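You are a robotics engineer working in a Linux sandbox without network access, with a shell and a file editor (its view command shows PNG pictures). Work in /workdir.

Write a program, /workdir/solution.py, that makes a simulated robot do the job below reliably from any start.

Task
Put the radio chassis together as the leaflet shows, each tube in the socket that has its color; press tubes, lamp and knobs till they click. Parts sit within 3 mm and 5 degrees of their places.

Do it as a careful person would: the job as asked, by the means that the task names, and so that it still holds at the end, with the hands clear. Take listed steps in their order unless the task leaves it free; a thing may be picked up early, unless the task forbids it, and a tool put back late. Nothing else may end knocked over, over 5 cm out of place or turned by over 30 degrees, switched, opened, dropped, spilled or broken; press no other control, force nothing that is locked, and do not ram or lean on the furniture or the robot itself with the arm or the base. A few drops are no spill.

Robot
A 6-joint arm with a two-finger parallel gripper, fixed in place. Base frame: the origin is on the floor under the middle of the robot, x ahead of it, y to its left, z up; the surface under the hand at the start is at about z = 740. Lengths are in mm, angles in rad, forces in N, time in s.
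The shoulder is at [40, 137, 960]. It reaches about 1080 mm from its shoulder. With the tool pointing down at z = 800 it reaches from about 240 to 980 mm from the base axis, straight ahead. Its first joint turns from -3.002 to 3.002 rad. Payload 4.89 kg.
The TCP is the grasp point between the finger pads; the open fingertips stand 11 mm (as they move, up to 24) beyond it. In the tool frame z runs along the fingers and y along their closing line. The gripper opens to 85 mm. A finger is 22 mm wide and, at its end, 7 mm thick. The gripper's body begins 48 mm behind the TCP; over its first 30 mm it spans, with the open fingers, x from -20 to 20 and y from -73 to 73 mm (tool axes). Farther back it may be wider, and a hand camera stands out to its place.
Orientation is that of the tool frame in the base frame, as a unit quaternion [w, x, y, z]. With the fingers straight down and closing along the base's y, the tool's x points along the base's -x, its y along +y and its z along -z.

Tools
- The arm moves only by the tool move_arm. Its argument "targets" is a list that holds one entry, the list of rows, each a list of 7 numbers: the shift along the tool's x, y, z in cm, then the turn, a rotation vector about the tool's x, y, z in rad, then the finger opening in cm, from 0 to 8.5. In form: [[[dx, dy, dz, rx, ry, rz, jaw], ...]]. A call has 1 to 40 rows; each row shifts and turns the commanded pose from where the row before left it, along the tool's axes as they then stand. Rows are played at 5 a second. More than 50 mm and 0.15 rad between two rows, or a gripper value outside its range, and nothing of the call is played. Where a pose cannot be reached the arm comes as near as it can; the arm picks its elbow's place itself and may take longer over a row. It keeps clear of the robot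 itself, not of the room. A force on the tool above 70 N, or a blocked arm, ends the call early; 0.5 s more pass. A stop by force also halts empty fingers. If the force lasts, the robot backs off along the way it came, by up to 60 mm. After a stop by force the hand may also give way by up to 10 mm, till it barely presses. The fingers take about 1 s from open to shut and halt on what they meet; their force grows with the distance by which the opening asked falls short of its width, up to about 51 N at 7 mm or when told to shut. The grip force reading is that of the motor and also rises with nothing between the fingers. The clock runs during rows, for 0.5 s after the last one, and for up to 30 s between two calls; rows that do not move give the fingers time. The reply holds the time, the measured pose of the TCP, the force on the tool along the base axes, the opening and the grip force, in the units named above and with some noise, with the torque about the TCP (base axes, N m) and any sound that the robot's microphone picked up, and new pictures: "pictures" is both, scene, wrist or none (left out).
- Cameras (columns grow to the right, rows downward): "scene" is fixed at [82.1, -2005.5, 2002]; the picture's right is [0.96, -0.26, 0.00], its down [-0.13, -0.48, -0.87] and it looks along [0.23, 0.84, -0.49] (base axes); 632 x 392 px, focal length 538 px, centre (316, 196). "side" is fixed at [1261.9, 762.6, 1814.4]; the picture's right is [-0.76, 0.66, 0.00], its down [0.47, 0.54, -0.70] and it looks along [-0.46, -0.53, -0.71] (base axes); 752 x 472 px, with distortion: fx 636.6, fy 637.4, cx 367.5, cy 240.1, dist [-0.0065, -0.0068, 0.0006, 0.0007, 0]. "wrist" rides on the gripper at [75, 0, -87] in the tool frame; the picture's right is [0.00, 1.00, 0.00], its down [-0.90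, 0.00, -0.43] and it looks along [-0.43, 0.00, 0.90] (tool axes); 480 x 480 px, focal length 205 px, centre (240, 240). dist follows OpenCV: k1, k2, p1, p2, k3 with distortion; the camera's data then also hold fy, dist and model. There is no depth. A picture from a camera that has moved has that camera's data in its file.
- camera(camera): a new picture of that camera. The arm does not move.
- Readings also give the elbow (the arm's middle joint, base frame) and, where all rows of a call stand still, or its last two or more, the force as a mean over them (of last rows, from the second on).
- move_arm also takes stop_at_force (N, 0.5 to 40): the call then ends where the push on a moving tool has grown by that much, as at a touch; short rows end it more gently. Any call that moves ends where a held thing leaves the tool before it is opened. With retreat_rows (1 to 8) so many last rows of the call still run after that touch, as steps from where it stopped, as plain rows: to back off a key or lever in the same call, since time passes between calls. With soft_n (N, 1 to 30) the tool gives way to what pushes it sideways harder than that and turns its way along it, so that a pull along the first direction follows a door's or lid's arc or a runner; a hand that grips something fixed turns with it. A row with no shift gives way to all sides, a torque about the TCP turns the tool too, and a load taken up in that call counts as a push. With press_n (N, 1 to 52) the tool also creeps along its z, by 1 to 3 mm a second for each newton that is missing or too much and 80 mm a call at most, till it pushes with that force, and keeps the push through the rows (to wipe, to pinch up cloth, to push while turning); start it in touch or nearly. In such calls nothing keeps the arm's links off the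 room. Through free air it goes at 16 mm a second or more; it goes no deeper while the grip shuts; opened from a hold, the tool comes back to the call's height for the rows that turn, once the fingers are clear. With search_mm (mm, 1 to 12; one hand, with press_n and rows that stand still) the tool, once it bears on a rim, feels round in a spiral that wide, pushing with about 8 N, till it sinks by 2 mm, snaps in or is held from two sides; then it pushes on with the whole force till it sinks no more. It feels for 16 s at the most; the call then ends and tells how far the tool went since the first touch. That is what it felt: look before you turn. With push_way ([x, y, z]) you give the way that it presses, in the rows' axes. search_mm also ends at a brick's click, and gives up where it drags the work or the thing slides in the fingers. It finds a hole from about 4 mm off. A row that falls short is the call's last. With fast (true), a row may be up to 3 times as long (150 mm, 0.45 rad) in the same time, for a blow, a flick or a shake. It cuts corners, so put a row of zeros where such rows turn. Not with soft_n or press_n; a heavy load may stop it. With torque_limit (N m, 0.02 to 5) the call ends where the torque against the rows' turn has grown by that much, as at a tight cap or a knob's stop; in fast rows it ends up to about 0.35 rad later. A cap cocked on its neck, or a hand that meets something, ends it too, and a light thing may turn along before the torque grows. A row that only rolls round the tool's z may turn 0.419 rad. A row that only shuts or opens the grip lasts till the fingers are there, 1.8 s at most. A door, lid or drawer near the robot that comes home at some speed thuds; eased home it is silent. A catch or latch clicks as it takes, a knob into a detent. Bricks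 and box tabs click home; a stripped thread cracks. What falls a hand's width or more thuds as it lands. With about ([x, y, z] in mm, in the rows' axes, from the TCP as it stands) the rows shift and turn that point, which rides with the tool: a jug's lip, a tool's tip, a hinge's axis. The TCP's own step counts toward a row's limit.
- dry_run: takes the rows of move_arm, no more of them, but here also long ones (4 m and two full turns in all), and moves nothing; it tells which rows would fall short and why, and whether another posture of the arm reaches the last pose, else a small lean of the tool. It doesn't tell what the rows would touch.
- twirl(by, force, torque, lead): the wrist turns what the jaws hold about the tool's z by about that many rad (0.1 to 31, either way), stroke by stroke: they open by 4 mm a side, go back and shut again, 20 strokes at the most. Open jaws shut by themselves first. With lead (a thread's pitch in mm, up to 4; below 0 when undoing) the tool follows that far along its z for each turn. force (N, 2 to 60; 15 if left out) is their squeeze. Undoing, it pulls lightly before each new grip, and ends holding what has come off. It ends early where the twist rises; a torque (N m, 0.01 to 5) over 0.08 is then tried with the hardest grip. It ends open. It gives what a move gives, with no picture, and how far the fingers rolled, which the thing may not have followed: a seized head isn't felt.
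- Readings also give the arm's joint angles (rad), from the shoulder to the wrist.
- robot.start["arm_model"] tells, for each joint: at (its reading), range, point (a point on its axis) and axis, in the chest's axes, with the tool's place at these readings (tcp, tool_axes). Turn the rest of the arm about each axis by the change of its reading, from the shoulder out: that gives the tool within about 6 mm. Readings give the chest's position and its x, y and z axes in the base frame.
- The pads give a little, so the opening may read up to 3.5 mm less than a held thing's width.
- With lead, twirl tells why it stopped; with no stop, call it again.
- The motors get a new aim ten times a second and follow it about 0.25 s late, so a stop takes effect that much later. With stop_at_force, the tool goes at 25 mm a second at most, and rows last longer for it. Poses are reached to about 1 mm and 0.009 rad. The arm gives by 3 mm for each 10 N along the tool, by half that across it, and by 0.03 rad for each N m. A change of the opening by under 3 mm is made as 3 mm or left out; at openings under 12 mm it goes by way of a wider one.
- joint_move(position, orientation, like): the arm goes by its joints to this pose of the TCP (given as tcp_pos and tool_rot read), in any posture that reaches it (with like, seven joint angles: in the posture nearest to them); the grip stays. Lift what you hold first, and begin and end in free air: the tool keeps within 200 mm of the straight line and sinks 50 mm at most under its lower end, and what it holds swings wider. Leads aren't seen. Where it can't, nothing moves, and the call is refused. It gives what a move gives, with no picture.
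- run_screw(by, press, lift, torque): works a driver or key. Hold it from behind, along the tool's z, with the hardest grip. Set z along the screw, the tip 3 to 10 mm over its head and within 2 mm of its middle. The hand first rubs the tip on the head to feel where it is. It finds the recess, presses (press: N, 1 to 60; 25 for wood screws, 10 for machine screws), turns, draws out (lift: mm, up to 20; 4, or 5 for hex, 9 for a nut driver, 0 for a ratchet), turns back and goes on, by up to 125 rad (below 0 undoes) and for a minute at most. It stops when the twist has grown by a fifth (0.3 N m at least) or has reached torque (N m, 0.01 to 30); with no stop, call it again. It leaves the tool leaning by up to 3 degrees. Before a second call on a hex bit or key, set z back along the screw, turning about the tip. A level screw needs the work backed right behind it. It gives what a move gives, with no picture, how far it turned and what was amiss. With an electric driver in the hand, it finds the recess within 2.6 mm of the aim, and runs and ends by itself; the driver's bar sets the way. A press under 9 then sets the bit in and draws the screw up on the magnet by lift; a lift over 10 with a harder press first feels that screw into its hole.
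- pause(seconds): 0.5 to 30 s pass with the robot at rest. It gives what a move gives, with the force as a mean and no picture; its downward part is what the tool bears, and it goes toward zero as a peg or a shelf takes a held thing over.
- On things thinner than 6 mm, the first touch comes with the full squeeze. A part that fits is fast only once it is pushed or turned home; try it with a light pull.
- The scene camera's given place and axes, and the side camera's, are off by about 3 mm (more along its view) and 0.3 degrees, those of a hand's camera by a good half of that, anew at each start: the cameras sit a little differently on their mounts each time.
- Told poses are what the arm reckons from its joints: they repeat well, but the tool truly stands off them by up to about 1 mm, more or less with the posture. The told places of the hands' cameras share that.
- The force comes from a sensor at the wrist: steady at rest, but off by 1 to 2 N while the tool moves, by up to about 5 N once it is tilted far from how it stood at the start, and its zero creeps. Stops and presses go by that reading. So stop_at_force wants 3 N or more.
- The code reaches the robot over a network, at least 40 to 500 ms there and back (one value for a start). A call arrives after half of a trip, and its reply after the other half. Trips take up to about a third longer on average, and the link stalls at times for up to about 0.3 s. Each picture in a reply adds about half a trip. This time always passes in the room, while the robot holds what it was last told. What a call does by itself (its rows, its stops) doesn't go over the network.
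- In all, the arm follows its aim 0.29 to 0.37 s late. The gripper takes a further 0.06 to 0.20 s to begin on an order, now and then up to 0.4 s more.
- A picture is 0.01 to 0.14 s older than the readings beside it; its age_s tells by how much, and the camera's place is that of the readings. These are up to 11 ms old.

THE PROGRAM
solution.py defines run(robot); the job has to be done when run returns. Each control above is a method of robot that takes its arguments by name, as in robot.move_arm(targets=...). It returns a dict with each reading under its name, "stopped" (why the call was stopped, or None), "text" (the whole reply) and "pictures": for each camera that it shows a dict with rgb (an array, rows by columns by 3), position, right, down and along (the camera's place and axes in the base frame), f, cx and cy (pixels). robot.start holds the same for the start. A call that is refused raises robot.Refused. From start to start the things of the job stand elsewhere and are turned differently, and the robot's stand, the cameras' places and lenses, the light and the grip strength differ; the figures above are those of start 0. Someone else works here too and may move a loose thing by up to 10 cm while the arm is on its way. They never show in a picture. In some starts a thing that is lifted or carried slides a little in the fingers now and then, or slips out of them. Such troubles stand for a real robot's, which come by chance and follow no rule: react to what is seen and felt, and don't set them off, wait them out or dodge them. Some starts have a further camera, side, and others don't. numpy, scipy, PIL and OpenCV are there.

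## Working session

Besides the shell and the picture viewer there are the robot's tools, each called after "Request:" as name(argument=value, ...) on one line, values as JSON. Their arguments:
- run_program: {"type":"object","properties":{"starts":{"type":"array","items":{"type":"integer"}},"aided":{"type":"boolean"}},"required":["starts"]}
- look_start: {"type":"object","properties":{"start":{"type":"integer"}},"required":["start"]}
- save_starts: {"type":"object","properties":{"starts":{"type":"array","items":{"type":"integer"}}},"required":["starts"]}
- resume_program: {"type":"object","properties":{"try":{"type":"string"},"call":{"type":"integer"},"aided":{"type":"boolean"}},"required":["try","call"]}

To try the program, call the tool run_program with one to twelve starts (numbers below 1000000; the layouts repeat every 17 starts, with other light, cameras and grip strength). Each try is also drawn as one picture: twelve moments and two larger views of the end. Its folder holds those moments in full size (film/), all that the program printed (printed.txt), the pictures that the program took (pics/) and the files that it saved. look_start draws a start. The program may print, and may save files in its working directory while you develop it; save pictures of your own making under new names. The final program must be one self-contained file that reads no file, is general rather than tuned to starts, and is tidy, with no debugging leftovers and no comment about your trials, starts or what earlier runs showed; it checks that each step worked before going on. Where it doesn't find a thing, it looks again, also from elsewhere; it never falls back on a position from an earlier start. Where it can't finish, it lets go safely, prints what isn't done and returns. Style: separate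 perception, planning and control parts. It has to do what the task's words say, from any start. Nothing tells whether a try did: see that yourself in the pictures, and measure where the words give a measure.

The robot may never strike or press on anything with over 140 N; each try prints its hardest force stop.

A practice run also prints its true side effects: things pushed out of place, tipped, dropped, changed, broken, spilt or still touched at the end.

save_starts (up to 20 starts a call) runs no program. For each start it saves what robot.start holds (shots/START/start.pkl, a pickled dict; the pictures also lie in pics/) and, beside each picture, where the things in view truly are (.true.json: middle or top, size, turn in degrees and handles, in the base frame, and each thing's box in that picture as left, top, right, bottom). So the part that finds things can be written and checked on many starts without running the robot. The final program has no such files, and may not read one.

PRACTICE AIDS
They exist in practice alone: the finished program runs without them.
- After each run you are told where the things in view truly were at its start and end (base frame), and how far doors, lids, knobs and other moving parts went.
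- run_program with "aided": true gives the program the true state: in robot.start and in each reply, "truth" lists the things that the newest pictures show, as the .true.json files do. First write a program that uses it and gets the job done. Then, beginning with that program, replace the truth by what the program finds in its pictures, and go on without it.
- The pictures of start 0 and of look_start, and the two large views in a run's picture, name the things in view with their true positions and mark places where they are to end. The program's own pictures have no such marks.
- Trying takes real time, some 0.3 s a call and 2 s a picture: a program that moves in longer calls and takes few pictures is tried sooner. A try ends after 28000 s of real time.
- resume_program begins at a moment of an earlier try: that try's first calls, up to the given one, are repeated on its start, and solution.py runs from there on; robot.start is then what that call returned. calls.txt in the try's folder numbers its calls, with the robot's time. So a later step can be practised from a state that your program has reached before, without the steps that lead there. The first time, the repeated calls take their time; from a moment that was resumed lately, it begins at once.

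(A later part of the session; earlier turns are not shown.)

```bash
cd /workdir; cat src/d_planning.py
```

```text
# ======================================================================================
# Planning
# ======================================================================================

BACK_OFF = 45.0
LIFT = 35.0
HOVER = 14.0
ROOM = 12.0
CARRY_HEIGHT = 105.0
MAX_LEAN = 1.45
REGRASP_COST = 1.5
SURE_PICK = 3.0
LOWEST_ANGLES, HIGHEST_ANGLES = np.array([-2.0, -1.5, -0.91, -2.95]), np.array([2.0, 1.5, 1.3, 2.95])
SLACK = 0.05


class Kinematics:
    """The arm's joint angles in closed form, in the posture that it starts in."""

    def __init__(self, start):
        model = start['arm_model']
        points, axes = np.array(model['point']), np.array(model['axis'])
        self.base = points[0] + start['chest position']
        self.upper, self.fore = (length(np.cross(points[b] - points[a], axes[1])) for a, b in ((1, 3), (3, 4)))
        self.side = dot(points[5] - points[0], axes[1])
        self.wrist = abs(dot(points[6] - points[5], axes[5]))
        self.hand = dot(model['tcp'] - points[5], axes[6])

    def solve(self, tools):
        """Returns the angles (turret, pitch, swing, roll) that make up the tools' orientations,
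        the elbow's bend, and points along the wrist and the forearm."""
        x, z = tools[..., :3, 0], tools[..., :3, 2]
        centre = tools[..., :3, 3] - self.hand * z - self.base
        turret = (np.arctan2(centre[..., 1], centre[..., 0])
                  - np.arcsin(np.clip(self.side / length(centre[..., :2]), -1, 1)))
        ahead = np.stack([np.cos(turret), np.sin(turret), 0 * turret], -1)
        left = np.cross(UP, ahead)
        link = unit(np.cross(z, left))
        angles = np.stack([turret, np.arctan2(-link[..., 2], dot(link, ahead)), np.arcsin(np.clip(dot(z, left), -1, 1)),
                           np.arctan2(dot(np.cross(x, link), z), -dot(link, x))], -1)
        corner = centre - self.wrist * link
        out, up = dot(corner, ahead), corner[..., 2]
        cosine = (out ** 2 + up ** 2 - self.upper ** 2 - self.fore ** 2) / (2 * self.upper * self.fore)
        bend = np.arccos(np.clip(cosine, -1, 1))
        lift = np.arctan2(out, up) - np.arctan2(self.fore * np.sin(bend), self.upper + self.fore * np.cos(bend))
        elbow = self.upper * (np.sin(lift)[..., None] * ahead + np.cos(lift)[..., None] * UP)
        end = corner - self.side * left
        links = [(centre + 100 * z, centre - 25 * z), (centre, corner - 25 * link), (corner, end - 25 * left),
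                 (end, (end + elbow) / 2)]
        return angles, bend, self.base + np.stack([a + t * (b - a) for a, b in links for t in np.linspace(0, 1, 6)], -2)

    def reaches(self, tools, slack=0.0):
        """Which poses the joints reach with the hand clear of the forearm and of the robot's body."""
        angles, bend, _ = self.solve(tools)
        folding = bend + 0.5 * np.maximum(-0.6 - angles[..., 1], 0)
        return ((bend > 0.2 - slack) & (folding < 2.38 + slack)
                & np.all((angles > LOWEST_ANGLES - slack) & (angles < HIGHEST_ANGLES + slack), -1))

    def strain(self, tools):
        """A cost of each pose for the arm; infinite where it can't be reached."""
        angles, bend, _ = self.solve(tools)
        return np.where(self.reaches(tools), 3 * np.maximum(0.55 - bend, 0) + 0.01 * angles[..., 3] ** 2, np.inf)

    def upright(self, tool):
        """The pose with the wrist straightened, so that the fingers point down."""
        turret, _, _, roll = self.solve(tool)[0]
        return moved(about(Z, turret) @ DOWN @ about(Z, roll), tool[:3, 3])

    def between(self, start, goal):
        """Poses along a straight line that start and end gently, with the wrist turning within its range."""
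        angles = self.solve(np.array([start, goal]))[0]
        size = max(length(goal[:3, 3] - start[:3, 3]) / 30, np.abs(angles[1] - angles[0]).sum() / 0.095)
        t = (1 - np.cos(np.linspace(0, np.pi, int(size) + 3)[1:, None])) / 2
        turret, pitch, swing, roll = (angles[0] + t * (angles[1] - angles[0])).T
        rotation = about(Z, turret) @ about(Y, pitch) @ about(X, swing) @ DOWN @ about(Z, roll)
        return moved(rotation, start[:3, 3] + t * (goal[:3, 3] - start[:3, 3]))


class Obstacles:
    """The table, the leaflet behind the chassis and the things in the scene, less those left out."""

    def __init__(self, scene, kinematics, *without):
        self.kinematics, self.scene = kinematics, scene
        clouds = [apply(thing.pose, thing.shape.cloud) for thing in scene.things(*without)]
        self.points = np.vstack([[[0, 0, scene.floor + 9]], *clouds])
        self.points = self.points[self.points[:, 2] > scene.floor + 2]
        self.tree = cKDTree(self.points)

    def over_planes(self, points):
        return np.minimum(points[..., 2] - self.scene.floor, self.scene.leaflet_gap(points))

    def gap(self, points, limit):
        return np.minimum(self.tree.query(points, distance_upper_bound=limit)[0], self.over_planes(points))

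    def clearance(self, tools, opening, load=None):
        """How far the hand, the arm and a load (points in the tool frame) stay from everything, up to ROOM."""
        boxes = hand_boxes(round(opening)) + ATTACHMENTS
        low, high = np.array([box.low for box in boxes]), np.array([box.high for box in boxes])
        corners = np.vstack([list(product(*zip(a, b))) for a, b in zip(low, high)])
        hand = apply(tools, corners)
        gaps = np.minimum(self.over_planes(hand).min(-1), ROOM)
        gaps = np.minimum(gaps, (self.gap(self.kinematics.solve(tools)[2], 52 + ROOM).min(-1) - 52))
        if load is not None:
            gaps = np.minimum(gaps, self.gap(apply(tools, load), ROOM).min(-1))
        near = self.points[np.all((self.points > hand.min((0, 1)) - ROOM) & (self.points < hand.max((0, 1)) + ROOM), 1)]
        for k in np.flatnonzero(gaps > 0):
            local = (near - tools[k, :3, 3]) @ tools[k, :3, :3]
            local = local[(local[:, 2] < high[0, 2] + ROOM) & (np.abs(local[:, 1]) < high[:, 1].max() + ROOM)]
            local = local[(np.abs(local[:, 0]) < 20 + ROOM) | (local[:, 2] < ROOM - 78)][:, None]
            if len(local):
                outside = np.maximum(np.maximum(low - local, local - high), 0)
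                gaps[k] = min(gaps[k], np.sqrt(dot(outside, outside).min()))
        return gaps


@dataclass
class Stance:
    """A pose of the tool on a part, and the opening with which the fingers come or go."""
    cost: float
    tool: np.ndarray = None
    opening: float = 0.0


@dataclass
class Transfer:
    """One move of a part: to its seat, or to a rest on the table from which it can be taken better."""
    cost: float
    width: float
    pick: Stance
    place: Stance
    target: np.ndarray
    seat: Seat = None


def backed_off(tool, distance=BACK_OFF):
    return tool @ shift(z=-distance)


class Planner:
    """Chooses grasps, viewpoints and routes that are within reach and clear of everything known."""

    def __init__(self, scene, start):
        self.scene, self.kinematics = scene, Kinematics(start)

    def obstacles(self, *without):
        return Obstacles(self.scene, self.kinematics, *without)

    def part_for(self, seat):
        """The loose part to take for a seat: rather one that gave no trouble, lies on the chassis or stands upright."""
        def rank(part):
            return part.failures - 2 * self.scene.is_stray(part) - (0 if part.pose is None else 0.5 * part.pose[2, 2])

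        return min((part for part in self.scene.loose_parts() if part.name == seat.name), key=rank)

    @staticmethod
    def spins(part, pose):
        """The poses in which the part is the same; for a round one, one of them has y level."""
        if part.symmetry:
            return pose @ about(Z, np.arange(part.symmetry) * 2 * np.pi / part.symmetry)
        return pose @ about(Z, np.arctan2(pose[2, 1], pose[2, 0] + 1e-9) + np.arange(24) * np.pi / 12)

    def stance(self, tools, width, obstacles, lift, plays, shunned=()):
        """The best of these poses for taking or leaving a part. `plays` pairs spare openings with costs."""
        lean = np.arccos(np.clip(-tools[:, 2, 2], -1, 1))
        if lean.min() > MAX_LEAN:
            return Stance(np.inf)
        costs = 0.25 * lean ** 2 + 3 * tools[:, 2, 1] ** 2 * (np.abs(tools[:, 2, 1]) > 0.55)
        for failed in shunned:
            costs += 3 * alike(failed, tools, 9, 0.35)
        costs = costs + np.maximum.reduce([self.kinematics.strain(poses) for poses in
                                           (tools, backed_off(tools), moved(tools, lift * UP))])
        best = Stance(np.inf)
        for k in np.argsort(costs):
            if costs[k] >= best.cost or lean[k] > MAX_LEAN:
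                continue
            shut = obstacles.clearance(tools[k:k + 1], width)[0]
            if shut > 1.2:
                shut = min(shut, obstacles.clearance(moved(tools[k], np.outer([10, 25, lift], UP)), width).min())
            for play, drawback in plays if shut > 1.2 else ():
                opening = min(width + play, FULL_OPENING)
                approach = backed_off(tools[k], np.array([0, 12, 28, BACK_OFF]))
                gap = min(shut, obstacles.clearance(approach, opening).min())
                cost = costs[k] + drawback + 1.5 * max(1 - gap / 6, 0) ** 2 + 0.1 * (1 - gap / ROOM)
                if gap > 1.2 and cost < best.cost:
                    best = Stance(cost, tools[k], opening)
                if gap >= shut:
                    break
        return best

    def placement(self, part, grip, width, target, seat, obstacles):
        """The best stance in which to leave a part that is held with this grip at a target."""
        lift = seat.depth + HOVER if seat else LIFT
        return self.stance(self.spins(part, target) @ grip, width, obstacles, lift, ((7, 0),))

    def corrected(self, stance, part, grip, width, target, seat):
        """The stance adapted to a new grip and target. Where room is short, a slight tilt is let pass."""
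        obstacles, pose = self.obstacles(part), stance.tool @ inverse(grip)
        goal = part.spun_like(target, pose)
        tools = [goal @ grip]
        if length(rotation_vector(inverse(goal) @ pose)) < 0.06:
            tools.append(moved(stance.tool, (goal - pose)[:3, 3]))
        for tool in tools:
            if obstacles.clearance(tool[None], stance.opening)[0] > 0.3 and self.kinematics.reaches(tool, SLACK / 2):
                return replace(stance, tool=tool)
        return self.placement(part, grip, width, target, seat, obstacles)

    def picker(self, part, pose, obstacles):
        """A function that gives the best stance for taking a part in this pose with a grasp."""
        sources, plays = self.spins(part, pose), ((16, 0), (10, 0.2), (6, 0.6))

        @lru_cache(None)
        def pick(grasp):
            return self.stance(sources @ grasp.tool, grasp.width, obstacles, LIFT, plays, part.shunned)

        return pick

    def transfer(self, part, choices, picker, target, seat, obstacles, bound=np.inf):
        """The best way to move a part to a target with one of these grasps; None if all cost `bound` or more."""
        best = None
        for grasp in sorted(choices, key=lambda grasp: grasp.cost):
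            cost = grasp.cost if seat else 0.4 * grasp.cost
            if cost >= bound:
                break
            pick = picker(grasp)
            if cost + pick.cost < bound:
                place = self.placement(part, grasp.tool, grasp.width, target, seat, obstacles)
                if cost + pick.cost + place.cost < bound:
                    bound = cost + pick.cost + place.cost
                    best = Transfer(bound, grasp.width, pick, place, target, seat)
        return best

    def staging_spot(self, obstacles):
        """The roomiest place on the table between the trays and the chassis, or else amid all things."""
        scene = self.scene
        fixtures = scene.things(*scene.parts)
        corners = np.array([thing.pose[:2, 3] for thing in (fixtures if len(fixtures) > 2 else scene.things())])
        spots = np.random.default_rng(0).dirichlet(np.full(len(corners), 3 / len(corners)), 300) @ corners
        return np.append(spots[np.argmax(cKDTree(obstacles.points[:, :2]).query(spots)[0])], scene.floor)

    def staging_poses(self, part, obstacles, rests=None):
        """Poses on the free table in several directions: in these rests, or else in those that are easy to take."""
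        spot, poses = self.staging_spot(obstacles), []
        for rest in rests or part.rests[1 if part.name in ('lamp', 'speaker') else 0:2]:
            turns = part.symmetry if abs(rest[2, 2]) > 0.999 else 1
            headings = spread(0, 2 * np.pi / turns, 1.05 if turns == 1 else 0.5) if turns else [0.0]
            poses += [moved(part.grounded(about(Z, heading) @ rest), spot) for heading in headings]
        return poses

    def first_transfer(self, part, pose, seat, obstacles, stages, bound=np.inf):
        """The first move on the cheapest way to the seat that passes one pose of each stage at most."""
        picker = self.picker(part, pose, obstacles)
        if part.name == 'dial plate' and pose[2, 2] < -0.5:
            direct = self.turning_over(part, picker, obstacles, bound)
        else:
            direct = self.transfer(part, part.grasps, picker, self.scene.seat_pose(seat), seat, obstacles, bound)
        return self.staging(part, picker, seat, obstacles, stages, direct.cost if direct else bound) or direct

    def turning_over(self, part, picker, obstacles, bound):
        """The best move that stands a plate on one end, leaning so as to come to rest face up; or None."""
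        best, rests = None, self.staging_poses(part, obstacles, part.rests[:1])
        for slope in (0.8, 0.95, 1.1):
            for rest, end in [] if best else product(rests, (1, -1)):
                target = turned(rest, end * slope * rest[:3, 0], apply(rest, -end * part.shape.cloud[:, 1].max() * Y))
                bound = best.cost if best else bound
                best = self.transfer(part, part.grasps, picker, target, None, obstacles, bound) or best
        return best

    def staging(self, part, picker, seat, obstacles, stages, bound=np.inf):
        """The first move on the cheapest way to the seat that passes a pose of the first stage; or None."""
        best = None
        for rest in stages[0] if stages else ():
            left = (best.cost if best else bound) - REGRASP_COST
            first = self.transfer(part, part.grasps, picker, rest, None, obstacles, left)
            onward = first and self.first_transfer(part, rest, seat, obstacles, stages[1:], left - first.cost)
            if onward:
                best = replace(first, cost=first.cost + onward.cost + REGRASP_COST)
        return best

    def parking(self, part):
        """If a part may roll off the table, a sure move to a pose on the free table that suits its seat; else None."""
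        if not self.scene.may_roll_off(part):
            return None
        seat = next(seat for seat in self.scene.seats if seat.name == part.name and seat.part is None)
        obstacles = self.obstacles(part)
        best = self.staging(part, self.picker(part, part.pose, obstacles), seat, obstacles,
                            [self.staging_poses(part, obstacles)])
        return best if best and best.pick.cost < SURE_PICK else None

    def removal(self, part, *ignored):
        """A move of a part to the free table by any grip that there is room for; or None."""
        obstacles, choices, best = self.obstacles(part, *ignored), makeshift_grasps(part), None
        picker = self.picker(part, part.pose, obstacles)
        for rests, lift in ((part.rests, 0), ([part.pose], 7)):
            for rest in [] if best else self.staging_poses(part, obstacles, rests):
                bound = best.cost if best else np.inf
                best = self.transfer(part, choices, picker, moved(rest, lift * UP), None, obstacles, bound) or best
        return best

    def next_transfer(self, part, seat):
        """The next move on the way of a part to its seat, or None."""
        obstacles = self.obstacles(part)
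        easy, every = (self.staging_poses(part, obstacles, rests) for rests in (None, part.rests))
        best = (self.first_transfer(part, part.pose, seat, obstacles, [easy])
                or self.first_transfer(part, part.pose, seat, obstacles, [every, easy]))
        if best and best.pick.cost < SURE_PICK:
            return best
        removal = self.removal(part)
        return removal if removal and (not best or removal.pick.cost < best.pick.cost - 1.5) else best

    def way_to_table(self, part, grip, width):
        """The best way to put a held part down, or None."""
        obstacles = self.obstacles(part)
        for rests in (None, part.rests, [part.pose]):
            places = [(self.placement(part, grip, width, rest, None, obstacles), rest)
                      for rest in self.staging_poses(part, obstacles, rests)]
            place, rest = min(places, key=lambda entry: entry[0].cost)
            if place.tool is not None:
                return Transfer(place.cost, width, None, place, rest)
        return None

    def clearing(self, part):
        """The part, or else a neighbour that hems it in, with a move to the free table; or None.

        A seated neighbour is taken only if it lifts out easily and the part can then be gripped.
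        """
        if removal := self.parking(part) or self.removal(part):
            return part, removal
        scene = self.scene
        fast = [seat.part for seat in scene.seats if seat.clicks or seat.depth > LIFT / 3]
        gaps = {other: length(other.middle - part.middle) - other.shape.radius
                for other in scene.things(part, scene.chassis, *scene.trays, *fast)}
        for other in sorted(gaps, key=gaps.get)[:4]:
            helps = gaps[other] < 80 and (other in scene.loose_parts() or self.removal(part, other))
            if helps and (removal := self.removal(other)):
                return other, removal
        return None

    @staticmethod
    def swept(part, step, obstacles):
        """How many of the obstacles' points a part would run into on a step."""
        back, reach = inverse(part.pose), part.shape.radius + length(step)
        points = apply(back, obstacles.points[length(obstacles.points - part.middle) < reach])
        return part.shape.blocks(points, np.tile(rotate(back, -step), (len(points), 1)), 0.3).sum()

    def lift(self, part, tool, width):
        """The step by which to lift a part: straight up, unless something hangs over it."""
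        obstacles = self.obstacles(part)

        def cost(step):
            cramped = obstacles.clearance(moved(tool, np.outer(np.linspace(0.15, 1, 7), step)), width).min() < 0.5
            return self.swept(part, step, obstacles) + 50 * cramped + 0.3 * length(step[:2])

        return min(LIFT * np.vstack([UP] + [UP + slant * circle(1, 1) for slant in (0.4, 0.9)]), key=cost)

    def pressing(self, part, top):
        """The stance in which the shut fingertips lie on this point of a part."""
        tools = [frame(origin=top - 8 * UP) @ about(Z, heading) @ about(Y, lean) @ DOWN @ shift(z=-8 - finger_reach(0))
                 for heading in np.arange(24) * np.pi / 12 for lean in (0, 0.15, 0.3, 0.45)]
        return self.stance(np.array(tools), 0, self.obstacles(part), HOVER, ((0, 0),))

    def dragging(self, part):
        """A pose of the shut fingertips on a plate, and a free step that draws it toward the free table; or None."""
        obstacles = self.obstacles(part)
        tool = self.pressing(part, part.middle + part.shape.middle[2] * UP).tool
        way = (self.staging_spot(obstacles) - part.middle) * (1, 1, 0)
        for size, angle in product((70, 35), (0, 0.4, -0.4, 0.8, -0.8, 1.2, -1.2)) if tool is not None else ():
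            step = rotate(about(Z, angle), min(length(way), size) * unit(way))
            path = moved(tool, np.outer(np.linspace(0, 1, 8), step))
            if (self.swept(part, step, obstacles) < 4 and obstacles.clearance(path, 0).min() > 1.2
                    and self.kinematics.reaches(path).all()):
                return tool, step
        return None

    def overview(self, height, spacing):
        """Poses in arcs at a height over the table, from which the camera covers all of it."""
        poses = []
        for k, radius in enumerate(spread(490, 930, spacing)):
            for angle in spread(-1.05, 0.8, 1.3 * spacing / radius)[::1 if k % 2 else -1]:
                on_table = about(Z, angle) @ shift(radius, 0, self.scene.floor) @ DOWN
                poses.append(self.raised(on_table, self.scene.floor + height))
        return poses

    def viewpoint(self, point, heading, slant, distance=210):
        """A free pose of the tool, as near as can be to one whose camera looks at the point that way."""
        changes = np.array(list(product((0, 0.4, -0.4, 0.9, -0.9, 1.5, -1.5, 2.3, -2.3, 3.1), (0, 0.15, 0.3, 0.5),
                                        (0, 25, 55, 100))))
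        headings, slants, distances = (changes + (heading, slant, distance)).T
        tools = about(Z, headings) @ about(Y, 0.3 - slants) @ DOWN
        sight = rotate(about(Z, headings) @ about(Y, -slants), -UP)
        tools = moved(tools, point - distances[:, None] * sight - rotate(tools, self.scene.camera.mount[:3, 3]))
        costs = self.kinematics.strain(tools) + np.abs(changes) @ (1, 2, 0.01)
        obstacles, lowest = self.obstacles(), self.scene.floor + CARRY_HEIGHT + 15
        for k in np.argsort(costs)[:np.isfinite(costs).sum()]:
            if tools[k, 2, 3] > lowest and obstacles.clearance(tools[k:k + 1], FULL_OPENING)[0] >= ROOM:
                return tools[k]
        return None

    def raised(self, tool, height):
        """The pose brought up to this height, and drawn toward the robot as far as the arm's reach demands."""
        inward = unit((self.kinematics.base - tool[:3, 3]) * (1, 1, 0))
        poses = moved(tool, max(height - tool[2, 3], 0) * UP + np.outer(np.arange(0, 200, 8), inward))
        return poses[np.argmax(self.kinematics.reaches(poses, SLACK / 2))]

    def route(self, start, goal, opening, held=None, grip=None):
        """Poses from start to goal, if need be by way of a pose nearer to the robot; or None."""
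        direct = self.arch(start, goal, opening, held, grip)
        if direct is not None or not self.kinematics.reaches(goal, SLACK):
            return direct
        halfway = (start + goal)[:3, 3] / 2
        nearer = halfway + 0.12 * (self.kinematics.base - halfway) * (1, 1, 0)
        via = self.raised(frame(self.kinematics.upright(goal)[:3, :3], nearer), self.scene.floor + 220)
        legs = [self.arch(a, b, opening, held, grip) for a, b in ((start, via), (via, goal))]
        return None if any(leg is None for leg in legs) else np.concatenate(legs)

    def arch(self, start, goal, opening, held, grip):
        """Poses that rise from start, pass over everything and come down to goal; or None."""
        obstacles = self.obstacles(held)
        load = apply(inverse(grip), held.shape.cloud[::3]) if held else None
        lowest = np.vstack([[[0, 0, 25]], load]) if held else np.array([[0, 0, 25]])
        hang = max(-rotate(pose, lowest)[:, 2].min() for pose in (start, goal))
        short = length(goal[:3, 3] - start[:3, 3]) < 60
        for height in self.scene.floor + hang + np.arange(30 if short else CARRY_HEIGHT, 300, 15):
            first, last = self.raised(start, height), self.raised(goal, height)
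            legs = [self.kinematics.between(a, b) for a, b in ((start, first), (first, last), (last, goal))]
            if not all(self.kinematics.reaches(leg[:-1], SLACK).all() for leg in legs[1:]):
                continue
            gaps = [obstacles.clearance(leg, opening, carried).min() for leg, carried in zip(legs, (None, load, load))]
            if gaps[1] >= ROOM - 2 and min(gaps) > 0.5:
                return np.concatenate([leg for leg in legs if not np.allclose(leg[0], leg[-1], atol=1e-5)] or legs[-1:])
        return None
```

```bash
cd /workdir; cat src/e_control.py
```

```text
# ======================================================================================
# Control
# ======================================================================================

ATTEMPTS = 8
PRESSES = 3
ON_RIM = 3.5
GIVE = 0.33  # mm per N along the tool


class Trouble(Exception):
    """A step didn't work."""


class Arm:
    """Turns poses into the robot's calls, and keeps track of the pose that the robot is told to hold."""

    def __init__(self, robot):
        self.robot, self.reply = robot, robot.start
        self.aim, self.opening, self.clicks = self.pose, FULL_OPENING, 0

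    @property
    def pose(self):
        return read_pose(self.reply)

    @property
    def force(self):
        return np.array(self.reply.get('mean force', self.reply['contact_force']))

    @property
    def width(self):
        return self.reply['gripper_width']

    def follow(self, poses, rest=2, **options):
        """Moves through the poses and rests for some rows. False if the robot stopped short."""
        poses = np.array([self.aim, *poses, *[poses[-1]] * rest])
        steps = inverse(poses[:-1]) @ poses[1:]
        rows = np.c_[steps[:, :3, 3] / 10, rotation_vector(steps), np.full(len(steps), self.opening / 10)]
        for chunk in np.array_split(rows, -(-len(rows) // 40)):
            self.reply = self.robot.move_arm(targets=[chunk.tolist()], **options)
            self.clicks += 'snap' in self.reply['text']
            trace(self, poses[-1], options)  # dev
            if self.reply['stopped'] or 'out of reach' in self.reply['text']:
                self.aim = self.pose
                return False
        self.aim = poses[-1]
        return True

    def slide(self, goal, step=10.0, **options):
        """Moves straight to a pose near by, in rows of this length."""
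        offset, twist = goal[:3, 3] - self.aim[:3, 3], rotation_vector(goal @ inverse(self.aim))
        t = np.linspace(0, 1, 2 + int(max(length(offset) / step, length(twist) / 0.06)))[1:, None]
        return self.follow(moved(turn(t * twist) @ frame(self.aim[:3, :3]), self.aim[:3, 3] + t * offset), **options)

    def settle(self, share=0.5):
        """Brings the reckoned aim nearer to the measured pose; for use at rest in free air."""
        pose = self.pose
        self.aim = moved(turned(self.aim, share * rotation_vector(pose @ inverse(self.aim)), self.aim[:3, 3]),
                         share * (pose[:3, 3] - self.aim[:3, 3]))

    def set_fingers(self, opening):
        self.opening = min(opening, FULL_OPENING)
        self.follow([self.aim])

    def push(self, goal, force, **options):
        """Slides to a pose while the robot keeps pushing down with this force."""
        self.slide(goal, 4, press_n=force, push_way=(-self.aim[2, :3]).tolist(), **options)
        self.aim = self.pose

    def feel_for_hole(self, force):
        """Lets the robot feel round for the hole under a part that bears on its rim."""
        self.push(self.aim, force, search_mm=4)

    def press_till_click(self, free_force, limit, lowest):
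        """Pushes down ever harder, till a click is heard, the force is at its limit or the tool at its lowest.

        The arm strays sideways as it gives, which would cock the part, so each step makes up for that.
        """
        clicks, start = self.clicks, self.pose[:3, 3]
        for force in (*np.arange(14, limit, 7), limit):
            push = self.force - free_force
            if self.clicks > clicks or self.pose[2, 3] < lowest:
                break
            sideways = np.clip(start - self.pose[:3, 3] + GIVE / 2 * push, -1.2, 1.2) * (1, 1, 0)
            down = max(GIVE * (force - push[2]), 1.2)
            if force > push[2] + 1 and not self.slide(moved(self.aim, sideways - down * UP), 1.5):
                break

    def unload(self, free_force):
        """Eases off till the tool barely presses."""
        for _ in range(3):
            push = (self.force - free_force)[2]
            if push > 4:
                self.slide(moved(self.aim, max(GIVE * (push - 1), 1.2) * UP), 4)


class Assembly:
    """Does the job: looks round, then fills the leaflet's seats in turn and checks each."""

    def __init__(self, robot):
        self.arm = Arm(robot)
        self.scene = Scene(robot.start)
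        self.planner = Planner(self.scene, robot.start)
        self.held = self.grip = self.taken_from = None

    # ---- Moving and looking

    def route_to(self, goal):
        return self.planner.route(self.arm.aim, goal, self.arm.width, self.held, self.grip)

    def go(self, goal, **options):
        """Moves to a pose, over everything that is known."""
        route = self.route_to(goal)
        if route is None:
            raise Trouble('there is no free way')
        if not self.arm.follow(route, rest=3, **options):
            raise Trouble('the arm stopped on its way')
        self.arm.settle()

    def rise(self):
        """Lifts the hand clear by feel; where that is stopped, with the wrist straightening on the way."""
        arm, kinematics, height = self.arm, self.planner.kinematics, self.scene.floor + 170
        if not arm.slide(self.planner.raised(arm.aim, height), 5, stop_at_force=10):
            goal = self.planner.raised(kinematics.upright(arm.aim), height)
            arm.follow(kinematics.between(arm.aim, goal), stop_at_force=10)

    def view_from(self, pose):
        self.go(pose, pictures='wrist')
        return self.last_view()

    def last_view(self):
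        view = View(self.arm.reply, self.scene.camera)
        if self.held:
            self.held.pose = view.tool @ inverse(self.grip)
        keep(self, view)  # dev
        return view

    def look_from(self, poses):
        """Pictures from those of the poses that there is a free way to."""
        views = [self.view_from(pose) for pose in poses if pose is not None and self.route_to(pose) is not None]
        if not views:
            raise Trouble('there is no free place to look from')
        return views

    def look_round(self, point, headings, slants, distance):
        """Pictures of a point from several sides; the headings count from the robot's line of sight."""
        bearing = np.arctan2(*(point - self.planner.kinematics.base)[1::-1])
        roll = self.planner.kinematics.solve(self.arm.aim)[0][3]
        return self.look_from([self.planner.viewpoint(point, bearing + heading, slant, distance)
                               for heading, slant in zip(sorted(headings, reverse=roll < 0), cycle(slants))])

    def survey(self):
        """Finds the chassis, the trays and the parts."""
        scene, views = self.scene, []
        for height, spacing in ((270, 220), (205, 150)):
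            views += self.look_from(self.planner.overview(height, spacing))
            scene.camera.learn_light(views)
            if scene.find_anywhere(scene.chassis, views):
                break
        else:
            raise Trouble('the chassis is not to be seen')
        views += self.look_round(scene.chassis.middle, (-2.4, -1.5, -0.8, 0, 0.8, 1.5, 2.4), (0.3, 0.9), 250)
        scene.calibrate(views)
        scene.find_leaflet(views)
        volume = scene.volume(scene.trays, views, *TABLE_AREA, 40)
        for tray in scene.trays:
            with suppress(Trouble):
                if not scene.find_fixture(tray, volume, views):
                    self.search(tray)
                views += self.look_round(tray.middle + 20 * UP, np.linspace(-2.6, 2.6, 7), (0.35, 0.6), 275)
        if not scene.find_parts(views):
            views += self.look_from(self.planner.overview(205, 150))
            scene.find_parts(views)
        for tray in scene.things(scene.chassis, *scene.parts):
            tray.pose = scene.fit_tray(tray, tray.pose, views).pose

    def search(self, thing):
        """Looks for a thing round the place where it was last, and then all over the table. Returns the pictures."""
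        scene, views = self.scene, []
        if thing in scene.parts:
            thing.lose()
        place = thing.lost_at if thing.pose is None else thing.middle
        if place is not None:
            place, reach = np.array([*place[:2], scene.floor + 25]), 135 + thing.shape.radius
            views = self.look_round(place, (-2.2, -1.1, 0, 1.1, 2.2), (0.35, 0.55), 230 + thing.shape.radius / 2)
            movable = [part for part in scene.things(thing, scene.chassis, *scene.trays) if not part.clicked]
            displaced = scene.drop_doubted(movable, views)
            found = scene.find_again(thing, views, [place], reach)
            for part in displaced:
                scene.find_again(part, views, [part.lost_at], 100 + part.shape.radius)
            if found:
                return views
        views += self.look_round(scene.chassis.middle, (-2.6, -1.6, -0.5, 0.5, 1.6, 2.6), (0.1, 0.45), 260)
        views += self.look_from(self.planner.overview(225, 150))
        if not scene.find_anywhere(thing, views):
            raise Trouble(f'the {thing.name} is not to be seen')
        return views

    def inspect(self, part):
        """Takes a fresh look at a part and its neighbours, and finds what has moved. Returns the pictures."""
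        scene = self.scene
        views = [] if part.pose is None else self.look_round(part.middle, (-0.7, 0.7), (0.45,), 200)
        if not (views and scene.track(part, views, 2.5)):
            earlier = scene.nearest_views(self.search(part), part.middle, 5)
            views = self.look_round(part.middle, (-0.7, 0.7), (0.3,), 200)
            if scene.doubts(part, views) or not scene.track(part, earlier + views):
                part.lose()
                raise Trouble('it cannot be made out')
        for thing in [thing for thing in scene.things(part, *scene.seated_parts()) if scene.doubts(thing, views)]:
            self.search(thing)
        return views

    def tell_ends(self, part, views):
        """Settles which end of a marked part is the upper one, looking at its ends if need be. False if it can't."""
        for sign in (1, -1):
            if part.mark is None or self.scene.turn_mark_up(part, views):
                return True
            heading = np.arctan2(*(-sign * part.pose[1::-1, 2]))
            views = self.look_from([self.planner.viewpoint(part.middle, heading, 0.7, 200)])
        return self.scene.turn_mark_up(part, views)

    # ---- Handling

    def take(self, part, transfer, views):
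        """Grips a part and lifts it."""
        arm, scene, planned = self.arm, self.scene, part.pose
        arm.set_fingers(transfer.pick.opening)
        view = self.view_from(backed_off(transfer.pick.tool))
        if scene.doubts(part, [view], 0.29):
            raise Trouble('it is no longer where it was')
        scene.track(part, views + [view])
        tool = part.spun_like(part.pose, planned) @ inverse(planned) @ transfer.pick.tool
        if length((tool - transfer.pick.tool)[:3, 3]) > 3:
            raise Trouble('it has shifted')
        tool = backed_off(tool, -part.sink)
        if not arm.slide(tool, 2.5, stop_at_force=6):
            if length((arm.pose - tool)[:3, 3]) > 2.5:
                part.shunned.append(tool)
                arm.slide(backed_off(tool))
                raise Trouble('the fingers met something')
            arm.slide(backed_off(arm.aim, 1.2))
        grip = inverse(part.pose) @ tool @ shift(*(apply(inverse(tool), arm.pose[:3, 3]) * (1, 0, 1)))
        arm.set_fingers(0)
        if not -4.5 < arm.width - transfer.width < 2.5:
            part.shunned.append(tool)
            arm.set_fingers(max(transfer.pick.opening, arm.width + 6))
            arm.slide(backed_off(tool))
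            raise Trouble('the fingers did not meet it rightly')
        self.held, self.grip = part, grip
        part.clicked, part.presses, part.failures = False, 0, -1
        self.taken_from = replace(transfer, place=transfer.pick, target=part.pose, seat=None)
        if not arm.slide(moved(arm.aim, self.planner.lift(part, tool, transfer.width)), 7, rest=0):
            raise Trouble('the lift was stopped')

    def still_holds(self):
        return self.arm.width > max(self.taken_from.width - 7, 1)

    def line_up(self, transfer):
        """Holds the part over its target, by pictures of both. Returns the stance at the target."""
        scene, part, seat, stance = self.scene, self.held, transfer.seat, transfer.place
        for _ in range(5):
            view = self.view_from(moved(stance.tool, ((seat.depth if seat else 0) + HOVER) * UP))
            if not self.still_holds():
                raise Trouble('it slipped out of the fingers')
            grip = scene.track_held(part, self.grip, view, self.taken_from.pick.tool)
            if grip is None:
                raise Trouble('it cannot be made out in the fingers')
            self.grip, part.pose = grip, view.tool @ inverse(grip)
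            if seat and not scene.track_chassis([view]):
                self.search(scene.chassis)
            target = scene.seat_pose(seat) if seat else transfer.target
            previous, stance = stance.tool, self.planner.corrected(stance, part, grip, transfer.width, target, seat)
            if stance.tool is None:
                raise Trouble('it has slid too far in the fingers')
            if alike(previous, stance.tool, 2.5, 0.04):
                return stance
        raise Trouble('it keeps shifting in the fingers')

    def insert(self, tool, seat):
        """Lowers the held part into its seat, and presses it as hard as the grip bears. True if it went in."""
        arm = self.arm

        def height():
            return arm.pose[2, 3] - tool[2, 3]

        arm.slide(moved(tool, (seat.depth + HOVER) * UP))
        free_force, clicks = arm.force, arm.clicks
        arm.slide(moved(tool, -10 * UP), 1.5, stop_at_force=5)
        report(f'  TOUCH {seat.name} {arm.pose[:3, 3] - tool[:3, 3]}')  # dev
        if height() > ON_RIM and arm.clicks == clicks and self.still_holds() and not any(seat.nudges):
            arm.feel_for_hole(10)
            report(f'  FELT {seat.name} {arm.pose[:3, 3] - tool[:3, 3]}')  # dev
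        inside = height() < np.clip(seat.depth - 3, ON_RIM, 6.5)
        if seat.clicks and inside and arm.clicks == clicks and self.still_holds():
            arm.press_till_click(free_force, 0.45 * arm.reply['gripper_force'], arm.pose[2, 3] - 4)
        report(f'  PRESSED {seat.name} {arm.pose[:3, 3] - tool[:3, 3]} clicks {arm.clicks - clicks} F {arm.force - free_force}')  # dev
        arm.unload(free_force)
        return inside or arm.clicks > clicks

    def press_home(self, part):
        """Presses on a part that stands in its seat with the shut fingertips. True if it clicks."""
        arm, clicks = self.arm, self.arm.clicks
        stance = self.planner.pressing(part, apply(part.pose, part.shape.cloud[:, 2].max() * Z))
        if stance.tool is None:
            raise Trouble('there is no room to press it')
        self.go(self.planner.raised(arm.aim, stance.tool[2, 3] + HOVER))
        arm.set_fingers(0)
        self.go(moved(stance.tool, 8 * UP))
        free_force = arm.force
        arm.slide(moved(stance.tool, -5 * UP), 1.5, stop_at_force=5)
        arm.press_till_click(free_force, 52, stance.tool[2, 3] - 7)
        report(f'  TIP {part.name} {arm.pose[:3, 3] - stance.tool[:3, 3]} F {arm.force - free_force}')  # dev
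        arm.slide(moved(stance.tool, 25 * UP), 5)
        arm.settle(1.0)
        return arm.clicks > clicks

    def drag(self, part, tool, step):
        """Draws a flat part over the table with the shut fingertips."""
        arm = self.arm
        arm.set_fingers(0)
        self.go(moved(tool, 25 * UP))
        if arm.slide(moved(tool, -5 * UP), 1.5, stop_at_force=4):
            raise Trouble('the fingers did not meet it')
        arm.push(moved(arm.aim, step), 6)
        part.pose = moved(part.pose, step)
        arm.slide(moved(arm.aim, LIFT * UP), 5)

    def let_go(self, opening):
        """Opens the fingers, draws them back and takes a picture."""
        arm, part = self.arm, self.held
        part.pose, self.held = arm.pose @ inverse(self.grip), None
        arm.set_fingers(max(opening, 14))
        arm.slide(backed_off(arm.aim), 8, pictures='wrist')
        arm.settle(1.0)

    def put_down(self, stance):
        """Lowers the held part till it rests, and lets go."""
        self.arm.slide(moved(stance.tool, -11 * UP), 1.3, stop_at_force=4)
        report(f'  DOWN {self.arm.pose[:3, 3] - stance.tool[:3, 3]}')  # dev
        self.let_go(stance.opening)

    def put_in(self, transfer):
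        """Puts the held part into its seat, checks that it sits there, and sees that it has clicked."""
        arm, scene, part, seat = self.arm, self.scene, self.held, transfer.seat
        clicks = arm.clicks
        for nudge in seat.nudges:
            stance = self.line_up(transfer)
            if self.insert(moved(stance.tool, nudge * scene.chassis.pose[:3, 1]), seat):
                break
            transfer = replace(transfer, place=stance)
            arm.slide(moved(arm.aim, (stance.tool[2, 3] + seat.depth + HOVER - arm.aim[2, 3]) * UP), 4)
        else:
            raise Trouble('it does not go in')
        self.let_go(stance.opening)
        part.pose, part.clicked = part.spun_like(scene.seat_pose(seat), part.pose), arm.clicks > clicks
        views = [self.last_view()]
        if not (scene.track(part, views) and scene.is_seated(part, seat)):
            views = self.inspect(part)
            scene.track_chassis(views)
        if not (self.tell_ends(part, views) and scene.is_seated(part, seat)):
            raise Trouble('it does not sit in its place')
        self.secure(part, seat)

    def secure(self, part, seat):
        """Presses a part that stands in its seat home if need be, and counts the seat as filled."""
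        scene = self.scene
        report(f'  SEATED {part.name} {change(part, scene.seat_pose(seat), part.pose, scene.chassis.pose)}')  # dev
        part.pose = part.spun_like(scene.seat_pose(seat), part.pose)
        if seat.clicks and not part.clicked:
            part.presses += 1
            part.clicked = self.press_home(part)
            if not part.clicked and part.presses < PRESSES:
                raise Trouble('it does not click')
        seat.part = part

    def set_aside(self, part):
        """Lays a part on the free table, after those of its neighbours that leave no room for the fingers."""
        for _ in range(4):
            views = self.inspect(part)
            taken, transfer = self.planner.clearing(part) or (part, None)
            if transfer is None:
                raise Trouble('there is no way to take it')
            plan_note(taken, transfer)  # dev
            self.scene.free_seat_of(taken)
            self.take(taken, transfer, views)
            self.put_down(self.line_up(transfer))
            if taken is part:
                return

    def tidy_up(self, seat):
        """Lays aside a part for another seat that has fallen on the chassis or may roll off. False if there is none."""
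        scene = self.scene
        for part in scene.loose_parts():
            if part.name != seat.name and part.failures < 3 and (scene.is_stray(part) or self.planner.parking(part)):
                part.failures += 1
                self.set_aside(part)
                return True
        return False

    def fill(self, seat):
        """Brings a part to a seat, by way of the table if it has to be taken anew."""
        scene = self.scene
        part = self.planner.part_for(seat)
        part.failures += 1
        for _ in range(6):
            views = self.inspect(part)
            if seat not in scene.open_seats():
                raise Trouble('an earlier step has come undone')
            told = self.tell_ends(part, views)
            if told and scene.is_seated(part, seat):
                return self.secure(part, seat)
            transfer = self.planner.next_transfer(part, seat) if told else None
            if transfer is None and part.name == 'dial plate' and (pull := self.planner.dragging(part)):
                report(f'DRAG {describe(part)} {pull[1]}')  # dev
                self.drag(part, *pull)
                continue
            if transfer is None:
                if part.failures < 2 and not scene.is_stray(part):
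                    raise Trouble('it is hemmed in')
                return self.set_aside(part)
            plan_note(part, transfer)  # dev
            self.take(part, transfer, views)
            if transfer.seat:
                return self.put_in(transfer)
            self.put_down(self.line_up(transfer))
        raise Trouble('it cannot be brought into a fitting pose')

    def recover(self):
        """After trouble: puts down what is held, lifts the hand, and finds that part afresh."""
        arm, part = self.arm, self.held
        if part and self.still_holds():
            for transfer in (self.planner.way_to_table(part, self.grip, self.taken_from.width), self.taken_from):
                if transfer and self.held and self.still_holds():
                    with suppress(Trouble):
                        self.go(moved(transfer.place.tool, 25 * UP))
                        self.put_down(transfer.place)
        if self.held and self.still_holds():
            self.put_down(Stance(0, moved(arm.aim, -200 * UP), arm.width + 10))
        if self.held:
            part.pose, self.held = arm.pose @ inverse(self.grip), None
        if part:
            part.lose()
        self.rise()
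        if part:
            arm.set_fingers(FULL_OPENING)
            self.search(part)

    # ---- The job

    def next_seat(self):
        """The farthest empty seat of the first unfinished step. One that gave trouble twice waits for the others."""
        return min(self.scene.open_seats(), key=lambda seat: (seat.failures // 2, -seat.place[0]), default=None)

    def check_result(self):
        """Looks at the chassis with the hand clear, and frees the seats whose parts don't sit in them."""
        views = self.look_round(self.scene.chassis.middle, (-1.4, 0, 1.4), (0.35,), 290)
        self.scene.track_chassis(views)
        self.scene.drop_doubted(self.scene.seated_parts(), views)

    def work(self):
        self.survey()
        dump(self)  # dev
        while (seat := self.next_seat()) and seat.failures < ATTEMPTS:
            try:
                if not self.tidy_up(seat):
                    self.fill(seat)
                if self.next_seat() is None:
                    self.check_result()
            except Trouble as trouble:
                print(f'{seat.name}: {trouble}')
                report(f'TROUBLE {seat.name}: {trouble}')  # dev
                with suppress(Trouble):
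                    self.recover()
            seat.failures += 1


def run(robot):
    assembly = Assembly(robot)
    try:
        assembly.work()
    except (Trouble, robot.Refused) as trouble:
        print('The job is given up:', trouble)
        with suppress(Trouble, robot.Refused):
            assembly.recover()
    missing = [seat.name for seat in assembly.scene.seats if not seat.done]
    print('Not done: ' + ', '.join(missing) if missing else 'The radio is put together.')
```

```bash
cd /workdir; cat dev/ed.py; cat dev/rv.py; cat dev/res.py; cat src/z_dev.py; ls runs | tail -8
```

```text
def sub(f,a,b,n=1):
    f={'A':'a_geometry','B':'b_models','C':'c_perception','D':'d_planning','E':'e_control','Z':'z_dev'}[f]; f=f'/workdir/src/{f}.py'
    s=open(f).read(); assert s.count(a)==n,(f,a,s.count(a)); open(f,'w').write(s.replace(a,b))
def between(f,a,b,new):
    f={'A':'a_geometry','B':'b_models','C':'c_perception','D':'d_planning','E':'e_control','Z':'z_dev'}[f]; f=f'/workdir/src/{f}.py'
    s=open(f).read(); assert s.count(a)==1,(a,s.count(a)); i=s.index(a); j=s.index(b,i) if b else len(s); open(f,'w').write(s[:i]+new+s[j:])
"""helpers for recorded runs"""
from lib import *
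import lib
LOG=[]; lib.report=LOG.append
CLAR={518:.7,308:.77,324:.85,329:.85,333:.9}
class Run:
    def __init__(s,name):
        s.dir=sorted(glob.glob(f'/workdir/runs/{name}' if '_' in str(name) else f'/workdir/runs/*_start{name}'))[-1]
        s.d=d=pickle.load(open(s.dir+'/views.pkl','rb')); s.start=d['start']; s.sc=Scene(s.start); s.cache={}; s.n=len(d['shots'])
        s.sc.camera.learn_light([s.view(k) for k in range(9)])
    def view(s,k):
        if k not in s.cache:
            r=dict(s.d['shots'][k]); w=dict(r['pictures']['wrist']); w['rgb']=cv2.imdecode(w['rgb'],1); r['pictures']={'wrist':w}; s.cache[k]=View(r,s.sc.camera)
        return s.cache[k]
    def at(s,k):
        st=s.d['surveyed'][1] if k=='s' else s.d['end'] if k=='e' else s.d['shots'][k]['state']; sc=s.sc
        sc.camera.mount=st['mount'].copy(); sc.camera.clarity=st.get('clarity',CLAR.get(int(s.dir.split('start')[-1]),1.0)); sc.floor=st['floor']; sc.leaflet.pose=st.get('leaflet')
        for x,p in zip((sc.chassis,*sc.trays,*sc.parts),st['poses']): x.pose=p
        for x,i in zip(sc.seats,st['seats']): x.part=None if i is None else sc.parts[i]
        s.held=None if st['held'] is None else sc.parts[st['held']]; s.grip=st['grip']
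        return sc
    def part(s,name,i=0): return [p for p in s.sc.parts if name in p.name][i]
    def crop(s,k,c,half=60,px=300,model=True,after=1):
        sc=s.at(min(k+after,s.n-1)); v=s.view(k); u=v.project(c).astype(int); h=int(min(230,half*205/apply(inverse(v.pose),c)[2]))
        return cv2.resize(overlay(v,sc.bodies() if model else [],4,(u[0]-h,u[1]-h,u[0]+h,u[1]+h)),(px,px),interpolation=cv2.INTER_AREA)
"""res.py run steps [extra line]: appends a stored scene to the dev solution.py"""
from fin import *
import os,base64
F=Final(sys.argv[1]); name=F.dir.split('/')[-1]+'.pkl'
if not os.path.exists(name): F.survey(); F.keep()
st=dict(F.start); st.pop('truth',None); st['pictures']={'wrist':{k:v for k,v in st['pictures']['wrist'].items() if k!='rgb'}}
blob=base64.b64encode(pickle.dumps((st,pickle.load(open(name,'rb')),int(sys.argv[2])))).decode()
open('/workdir/solution.py','a').write(f'RESUME = {blob!r}\n'+''.join(l+'\n' for l in sys.argv[3:]))


import pickle, time, resource
LOGFILE = None
ONLY = None
SHOTS = []
def report(text):
    if LOGFILE: print(text, file=LOGFILE, flush=True)
def describe(part):
    if part.pose is None: return 'none'
    z = part.pose[:3, 2]
    return f'{np.round(part.middle, 1)} tilt {np.degrees(angle_between(z, UP)):.1f} az {np.degrees(np.arctan2(z[1], z[0])):.0f} yaw {np.degrees(np.arctan2(part.pose[1, 0], part.pose[0, 0])):.1f}'
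def change(part, a, b, axes=np.eye(4)):
    R = axes[:3, :3]; b = part.spun_like(b, a)
    return f'foot {np.round((b[:3, 3] - a[:3, 3]) @ R, 1)} deg {np.round(np.degrees(rotation_vector(b @ inverse(a)) @ R), 1)}'
CALLS = [0]
def trace(arm, goal, options):
    CALLS[0] += 1; r = arm.reply
    extra = [l for l in r['text'].split('\n') if l.split(':')[0] not in ('t', 'tcp_pos', 'tool_rot', 'contact_force', 'moment', 'gripper_width', 'gripper_force', 'joint angles', 'elbow', 'chest position', 'chest axes', "joints allow a turn about the tool's z of", 'mean force') and 'picture' not in l]
    report(f"    #{CALLS[0]} t{r['t']:.0f} {np.round(r['tcp_pos'], 1)} e{np.round(arm.pose[:3, 3] - goal[:3, 3], 1)} r{length(rotation_vector(inverse(goal) @ arm.pose)):.3f} F{arm.force} w{arm.width} g{r['gripper_force']} {' '.join(options)} {' '.join(extra)[:200]}")
def state(job):
    s = job.scene
    return dict(clarity=s.camera.clarity, mount=s.camera.mount.copy(), floor=s.floor, leaflet=s.leaflet.pose, poses=[x.pose for x in (s.chassis, *s.trays, *s.parts)], seats=[s.parts.index(x.part) if x.part else None for x in s.seats], held=s.parts.index(job.held) if job.held else None, grip=job.grip)
def keep(job, view):
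    r = dict(job.arm.reply); w = dict(r['pictures']['wrist']); w['rgb'] = cv2.imencode('.png', w['rgb'])[1]; r['pictures'] = {'wrist': w}
    r['state'] = state(job); r['call'] = CALLS[0]; SHOTS.append(r); report(f'    view {len(SHOTS) - 1}')
def dump(job):
    report(f'SURVEYED {len(SHOTS)} views, mount {(inverse(job.scene.camera.told) @ job.scene.camera.mount)[:3, 3]} floor {job.scene.floor:.1f} clarity {job.scene.camera.clarity:.2f}')
    job.surveyed = len(SHOTS), state(job)
DROPS = 0
def skip(seat): return (ONLY is not None and not any(n in seat.name for n in ONLY)) or (DROPS and seat.failures >= 4)
plain_line_up, DROPPED = Assembly.line_up, []
def line_up_with_drop(job, transfer):
    if DROPS and transfer.seat and job.held not in DROPPED:
        DROPPED.append(job.held); arm = job.arm; rng = np.random.default_rng(int(arm.reply['t'] * 100))
        route = job.planner.route(arm.aim, moved(transfer.place.tool, (transfer.seat.depth + HOVER) * UP), arm.width, job.held, job.grip)
        if job.held.name not in ('capacitor', 'coil can', 'small knob', 'large knob', 'lamp') or rng.random() < 0.25:
            if rng.random() < 0.3: return plain_line_up(job, transfer)
            plain_line_up(job, transfer); raise Trouble('practice put-back')
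        if route is not None and rng.random() < DROPS:
            k = max(2, int(len(route) * rng.uniform(0.25, 1)))
            if k > 30: arm.follow(route[:k - 30 + 1], rest=0); route, k = route[k - 30 + 1:], 29
            poses = np.array([arm.aim, *route[:k + 2]]); steps = inverse(poses[:-1]) @ poses[1:]
            rows = np.c_[steps[:, :3, 3] / 10, rotation_vector(steps), np.where(np.arange(len(steps)) >= k - 2, min(8.5, arm.width / 10 + 0.8), 0)]
            arm.reply = arm.robot.move_arm(targets=[rows.tolist()]); trace(arm, poses[-1], {}); arm.aim = arm.pose
            report(f'DROP {job.held.name} at {k}/{len(route)} chassis frame {apply(inverse(job.scene.chassis.pose), arm.pose[:3, 3]).round()}')
            arm.slide(job.planner.raised(arm.aim, job.scene.floor + 170), 5); arm.set_fingers(0)
            raise Trouble('practice drop')
    return plain_line_up(job, transfer)
Assembly.line_up = line_up_with_drop
def plan_note(part, t):
    lean = lambda s: np.degrees(np.arccos(np.clip(-s.tool[2, 2], -1, 1)))
    report(f"PLAN {part.name} {describe(part)} lean {lean(t.pick):.0f}>{lean(t.place):.0f} {'seat' if t.seat else 'stage'} cost {t.cost:.1f} open {t.pick.opening:.0f} w {t.width:.0f}")
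RESUME = None
def resumed(robot):
    import base64, types
    start, (mount, clarity, floor, leaflet, poses), steps = pickle.loads(base64.b64decode(RESUME))
    job = Assembly(types.SimpleNamespace(start=start)); job.arm = Arm(robot); s = job.scene
    s.camera.mount, s.camera.clarity, s.floor, s.leaflet.pose = mount, clarity, floor, leaflet
    for x, p in zip((s.chassis, *s.trays, *s.parts), poses): x.pose = p
    for seat in sum(s.steps[:steps], []):
        p = [p for p in s.loose_parts() if p.name == seat.name][0]; seat.part = p; p.pose = s.seat_pose(seat); p.clicked = seat.clicks
    def survey():
        job.arm.set_fingers(FULL_OPENING); job.rise()
        views = job.look_from(job.planner.overview(270, 220)); s.camera.learn_light(views); s.track_chassis(views)
    job.survey = survey; HOME.append(next(p for p in s.parts if p.name == PRACTISED).pose)
    return job, start
def run(robot):
    global LOGFILE
    LOGFILE = open('log.txt', 'w'); job, start = resumed(robot) if RESUME else (Assembly(robot), robot.start); t = time.process_time()
    try:
        job.work()
        if AGAIN: practise(job)
        print('not done:', [seat.name for seat in job.scene.seats if not seat.done])
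    finally:
        st = dict(start); st.pop('truth', None); st['pictures'] = {'wrist': {k: v for k, v in st['pictures']['wrist'].items() if k != 'rgb'}}
        pickle.dump(dict(shots=SHOTS, start=st, surveyed=getattr(job, 'surveyed', None), end=state(job)), open('views.pkl', 'wb'))
        print(f"calls {CALLS[0]} views {len(SHOTS)} t {job.arm.reply['t']:.0f} cpu {time.process_time() - t:.0f} mem {resource.getrusage(resource.RUSAGE_SELF).ru_maxrss // 1024}")
AGAIN, SEED, PRACTISED = 0, 0, 'dial plate'
def practise(job):
    s, arm, pl = job.scene, job.arm, job.planner; rng = np.random.default_rng(SEED); job.survey = lambda: None
    seat = next(x for x in s.seats if x.name == PRACTISED)
    for n in range(AGAIN):
        part = seat.part
        if part is None: return
        views = job.inspect(part); ob = pl.obstacles(part)
        t = pl.transfer(part, part.grasps, pl.picker(part, part.pose, ob), moved(HOME[0], 25 * UP), None, ob)
        seat.part, seat.failures, part.shunned = None, 0, []
        job.take(part, t, views); job.go(t.place.tool)
        route = job.route_to(moved(t.pick.tool, (seat.depth + HOVER) * UP))
        k = min(max(2, int(len(route) * rng.uniform(0.2, 0.95))), 30)
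        poses = np.array([arm.aim, *route[:k + 2]]); steps = inverse(poses[:-1]) @ poses[1:]
        rows = np.c_[steps[:, :3, 3] / 10, rotation_vector(steps), np.where(np.arange(len(steps)) >= k - 2, min(8.5, arm.width / 10 + 0.8), 0)]
        arm.reply = arm.robot.move_arm(targets=[rows.tolist()]); trace(arm, poses[-1], {}); arm.aim = arm.pose
        report(f'DROP {n} {part.name} at {k}/{len(route)} chassis frame {apply(inverse(s.chassis.pose), arm.pose[:3, 3]).round()}')
        arm.slide(pl.raised(arm.aim, s.floor + 170), 5); arm.set_fingers(0)
        with suppress(Trouble): job.recover()
        where = None if part.pose is None else apply(inverse(s.chassis.pose), part.middle).round()
        print(f'drop {n} view {len(SHOTS)}: {describe(part)} chassis frame {where}'); c = CALLS[0]
        job.work(); print('   ', 'seated' if seat.part else 'STUCK', CALLS[0] - c, 'calls')
HOME = []
np.set_printoptions(suppress=True, linewidth=170, precision=2)
038_start5113
038_start5115
039_start5103
039_start5107
039_start5108
039_start5114
041_start5108
043_start5108
```

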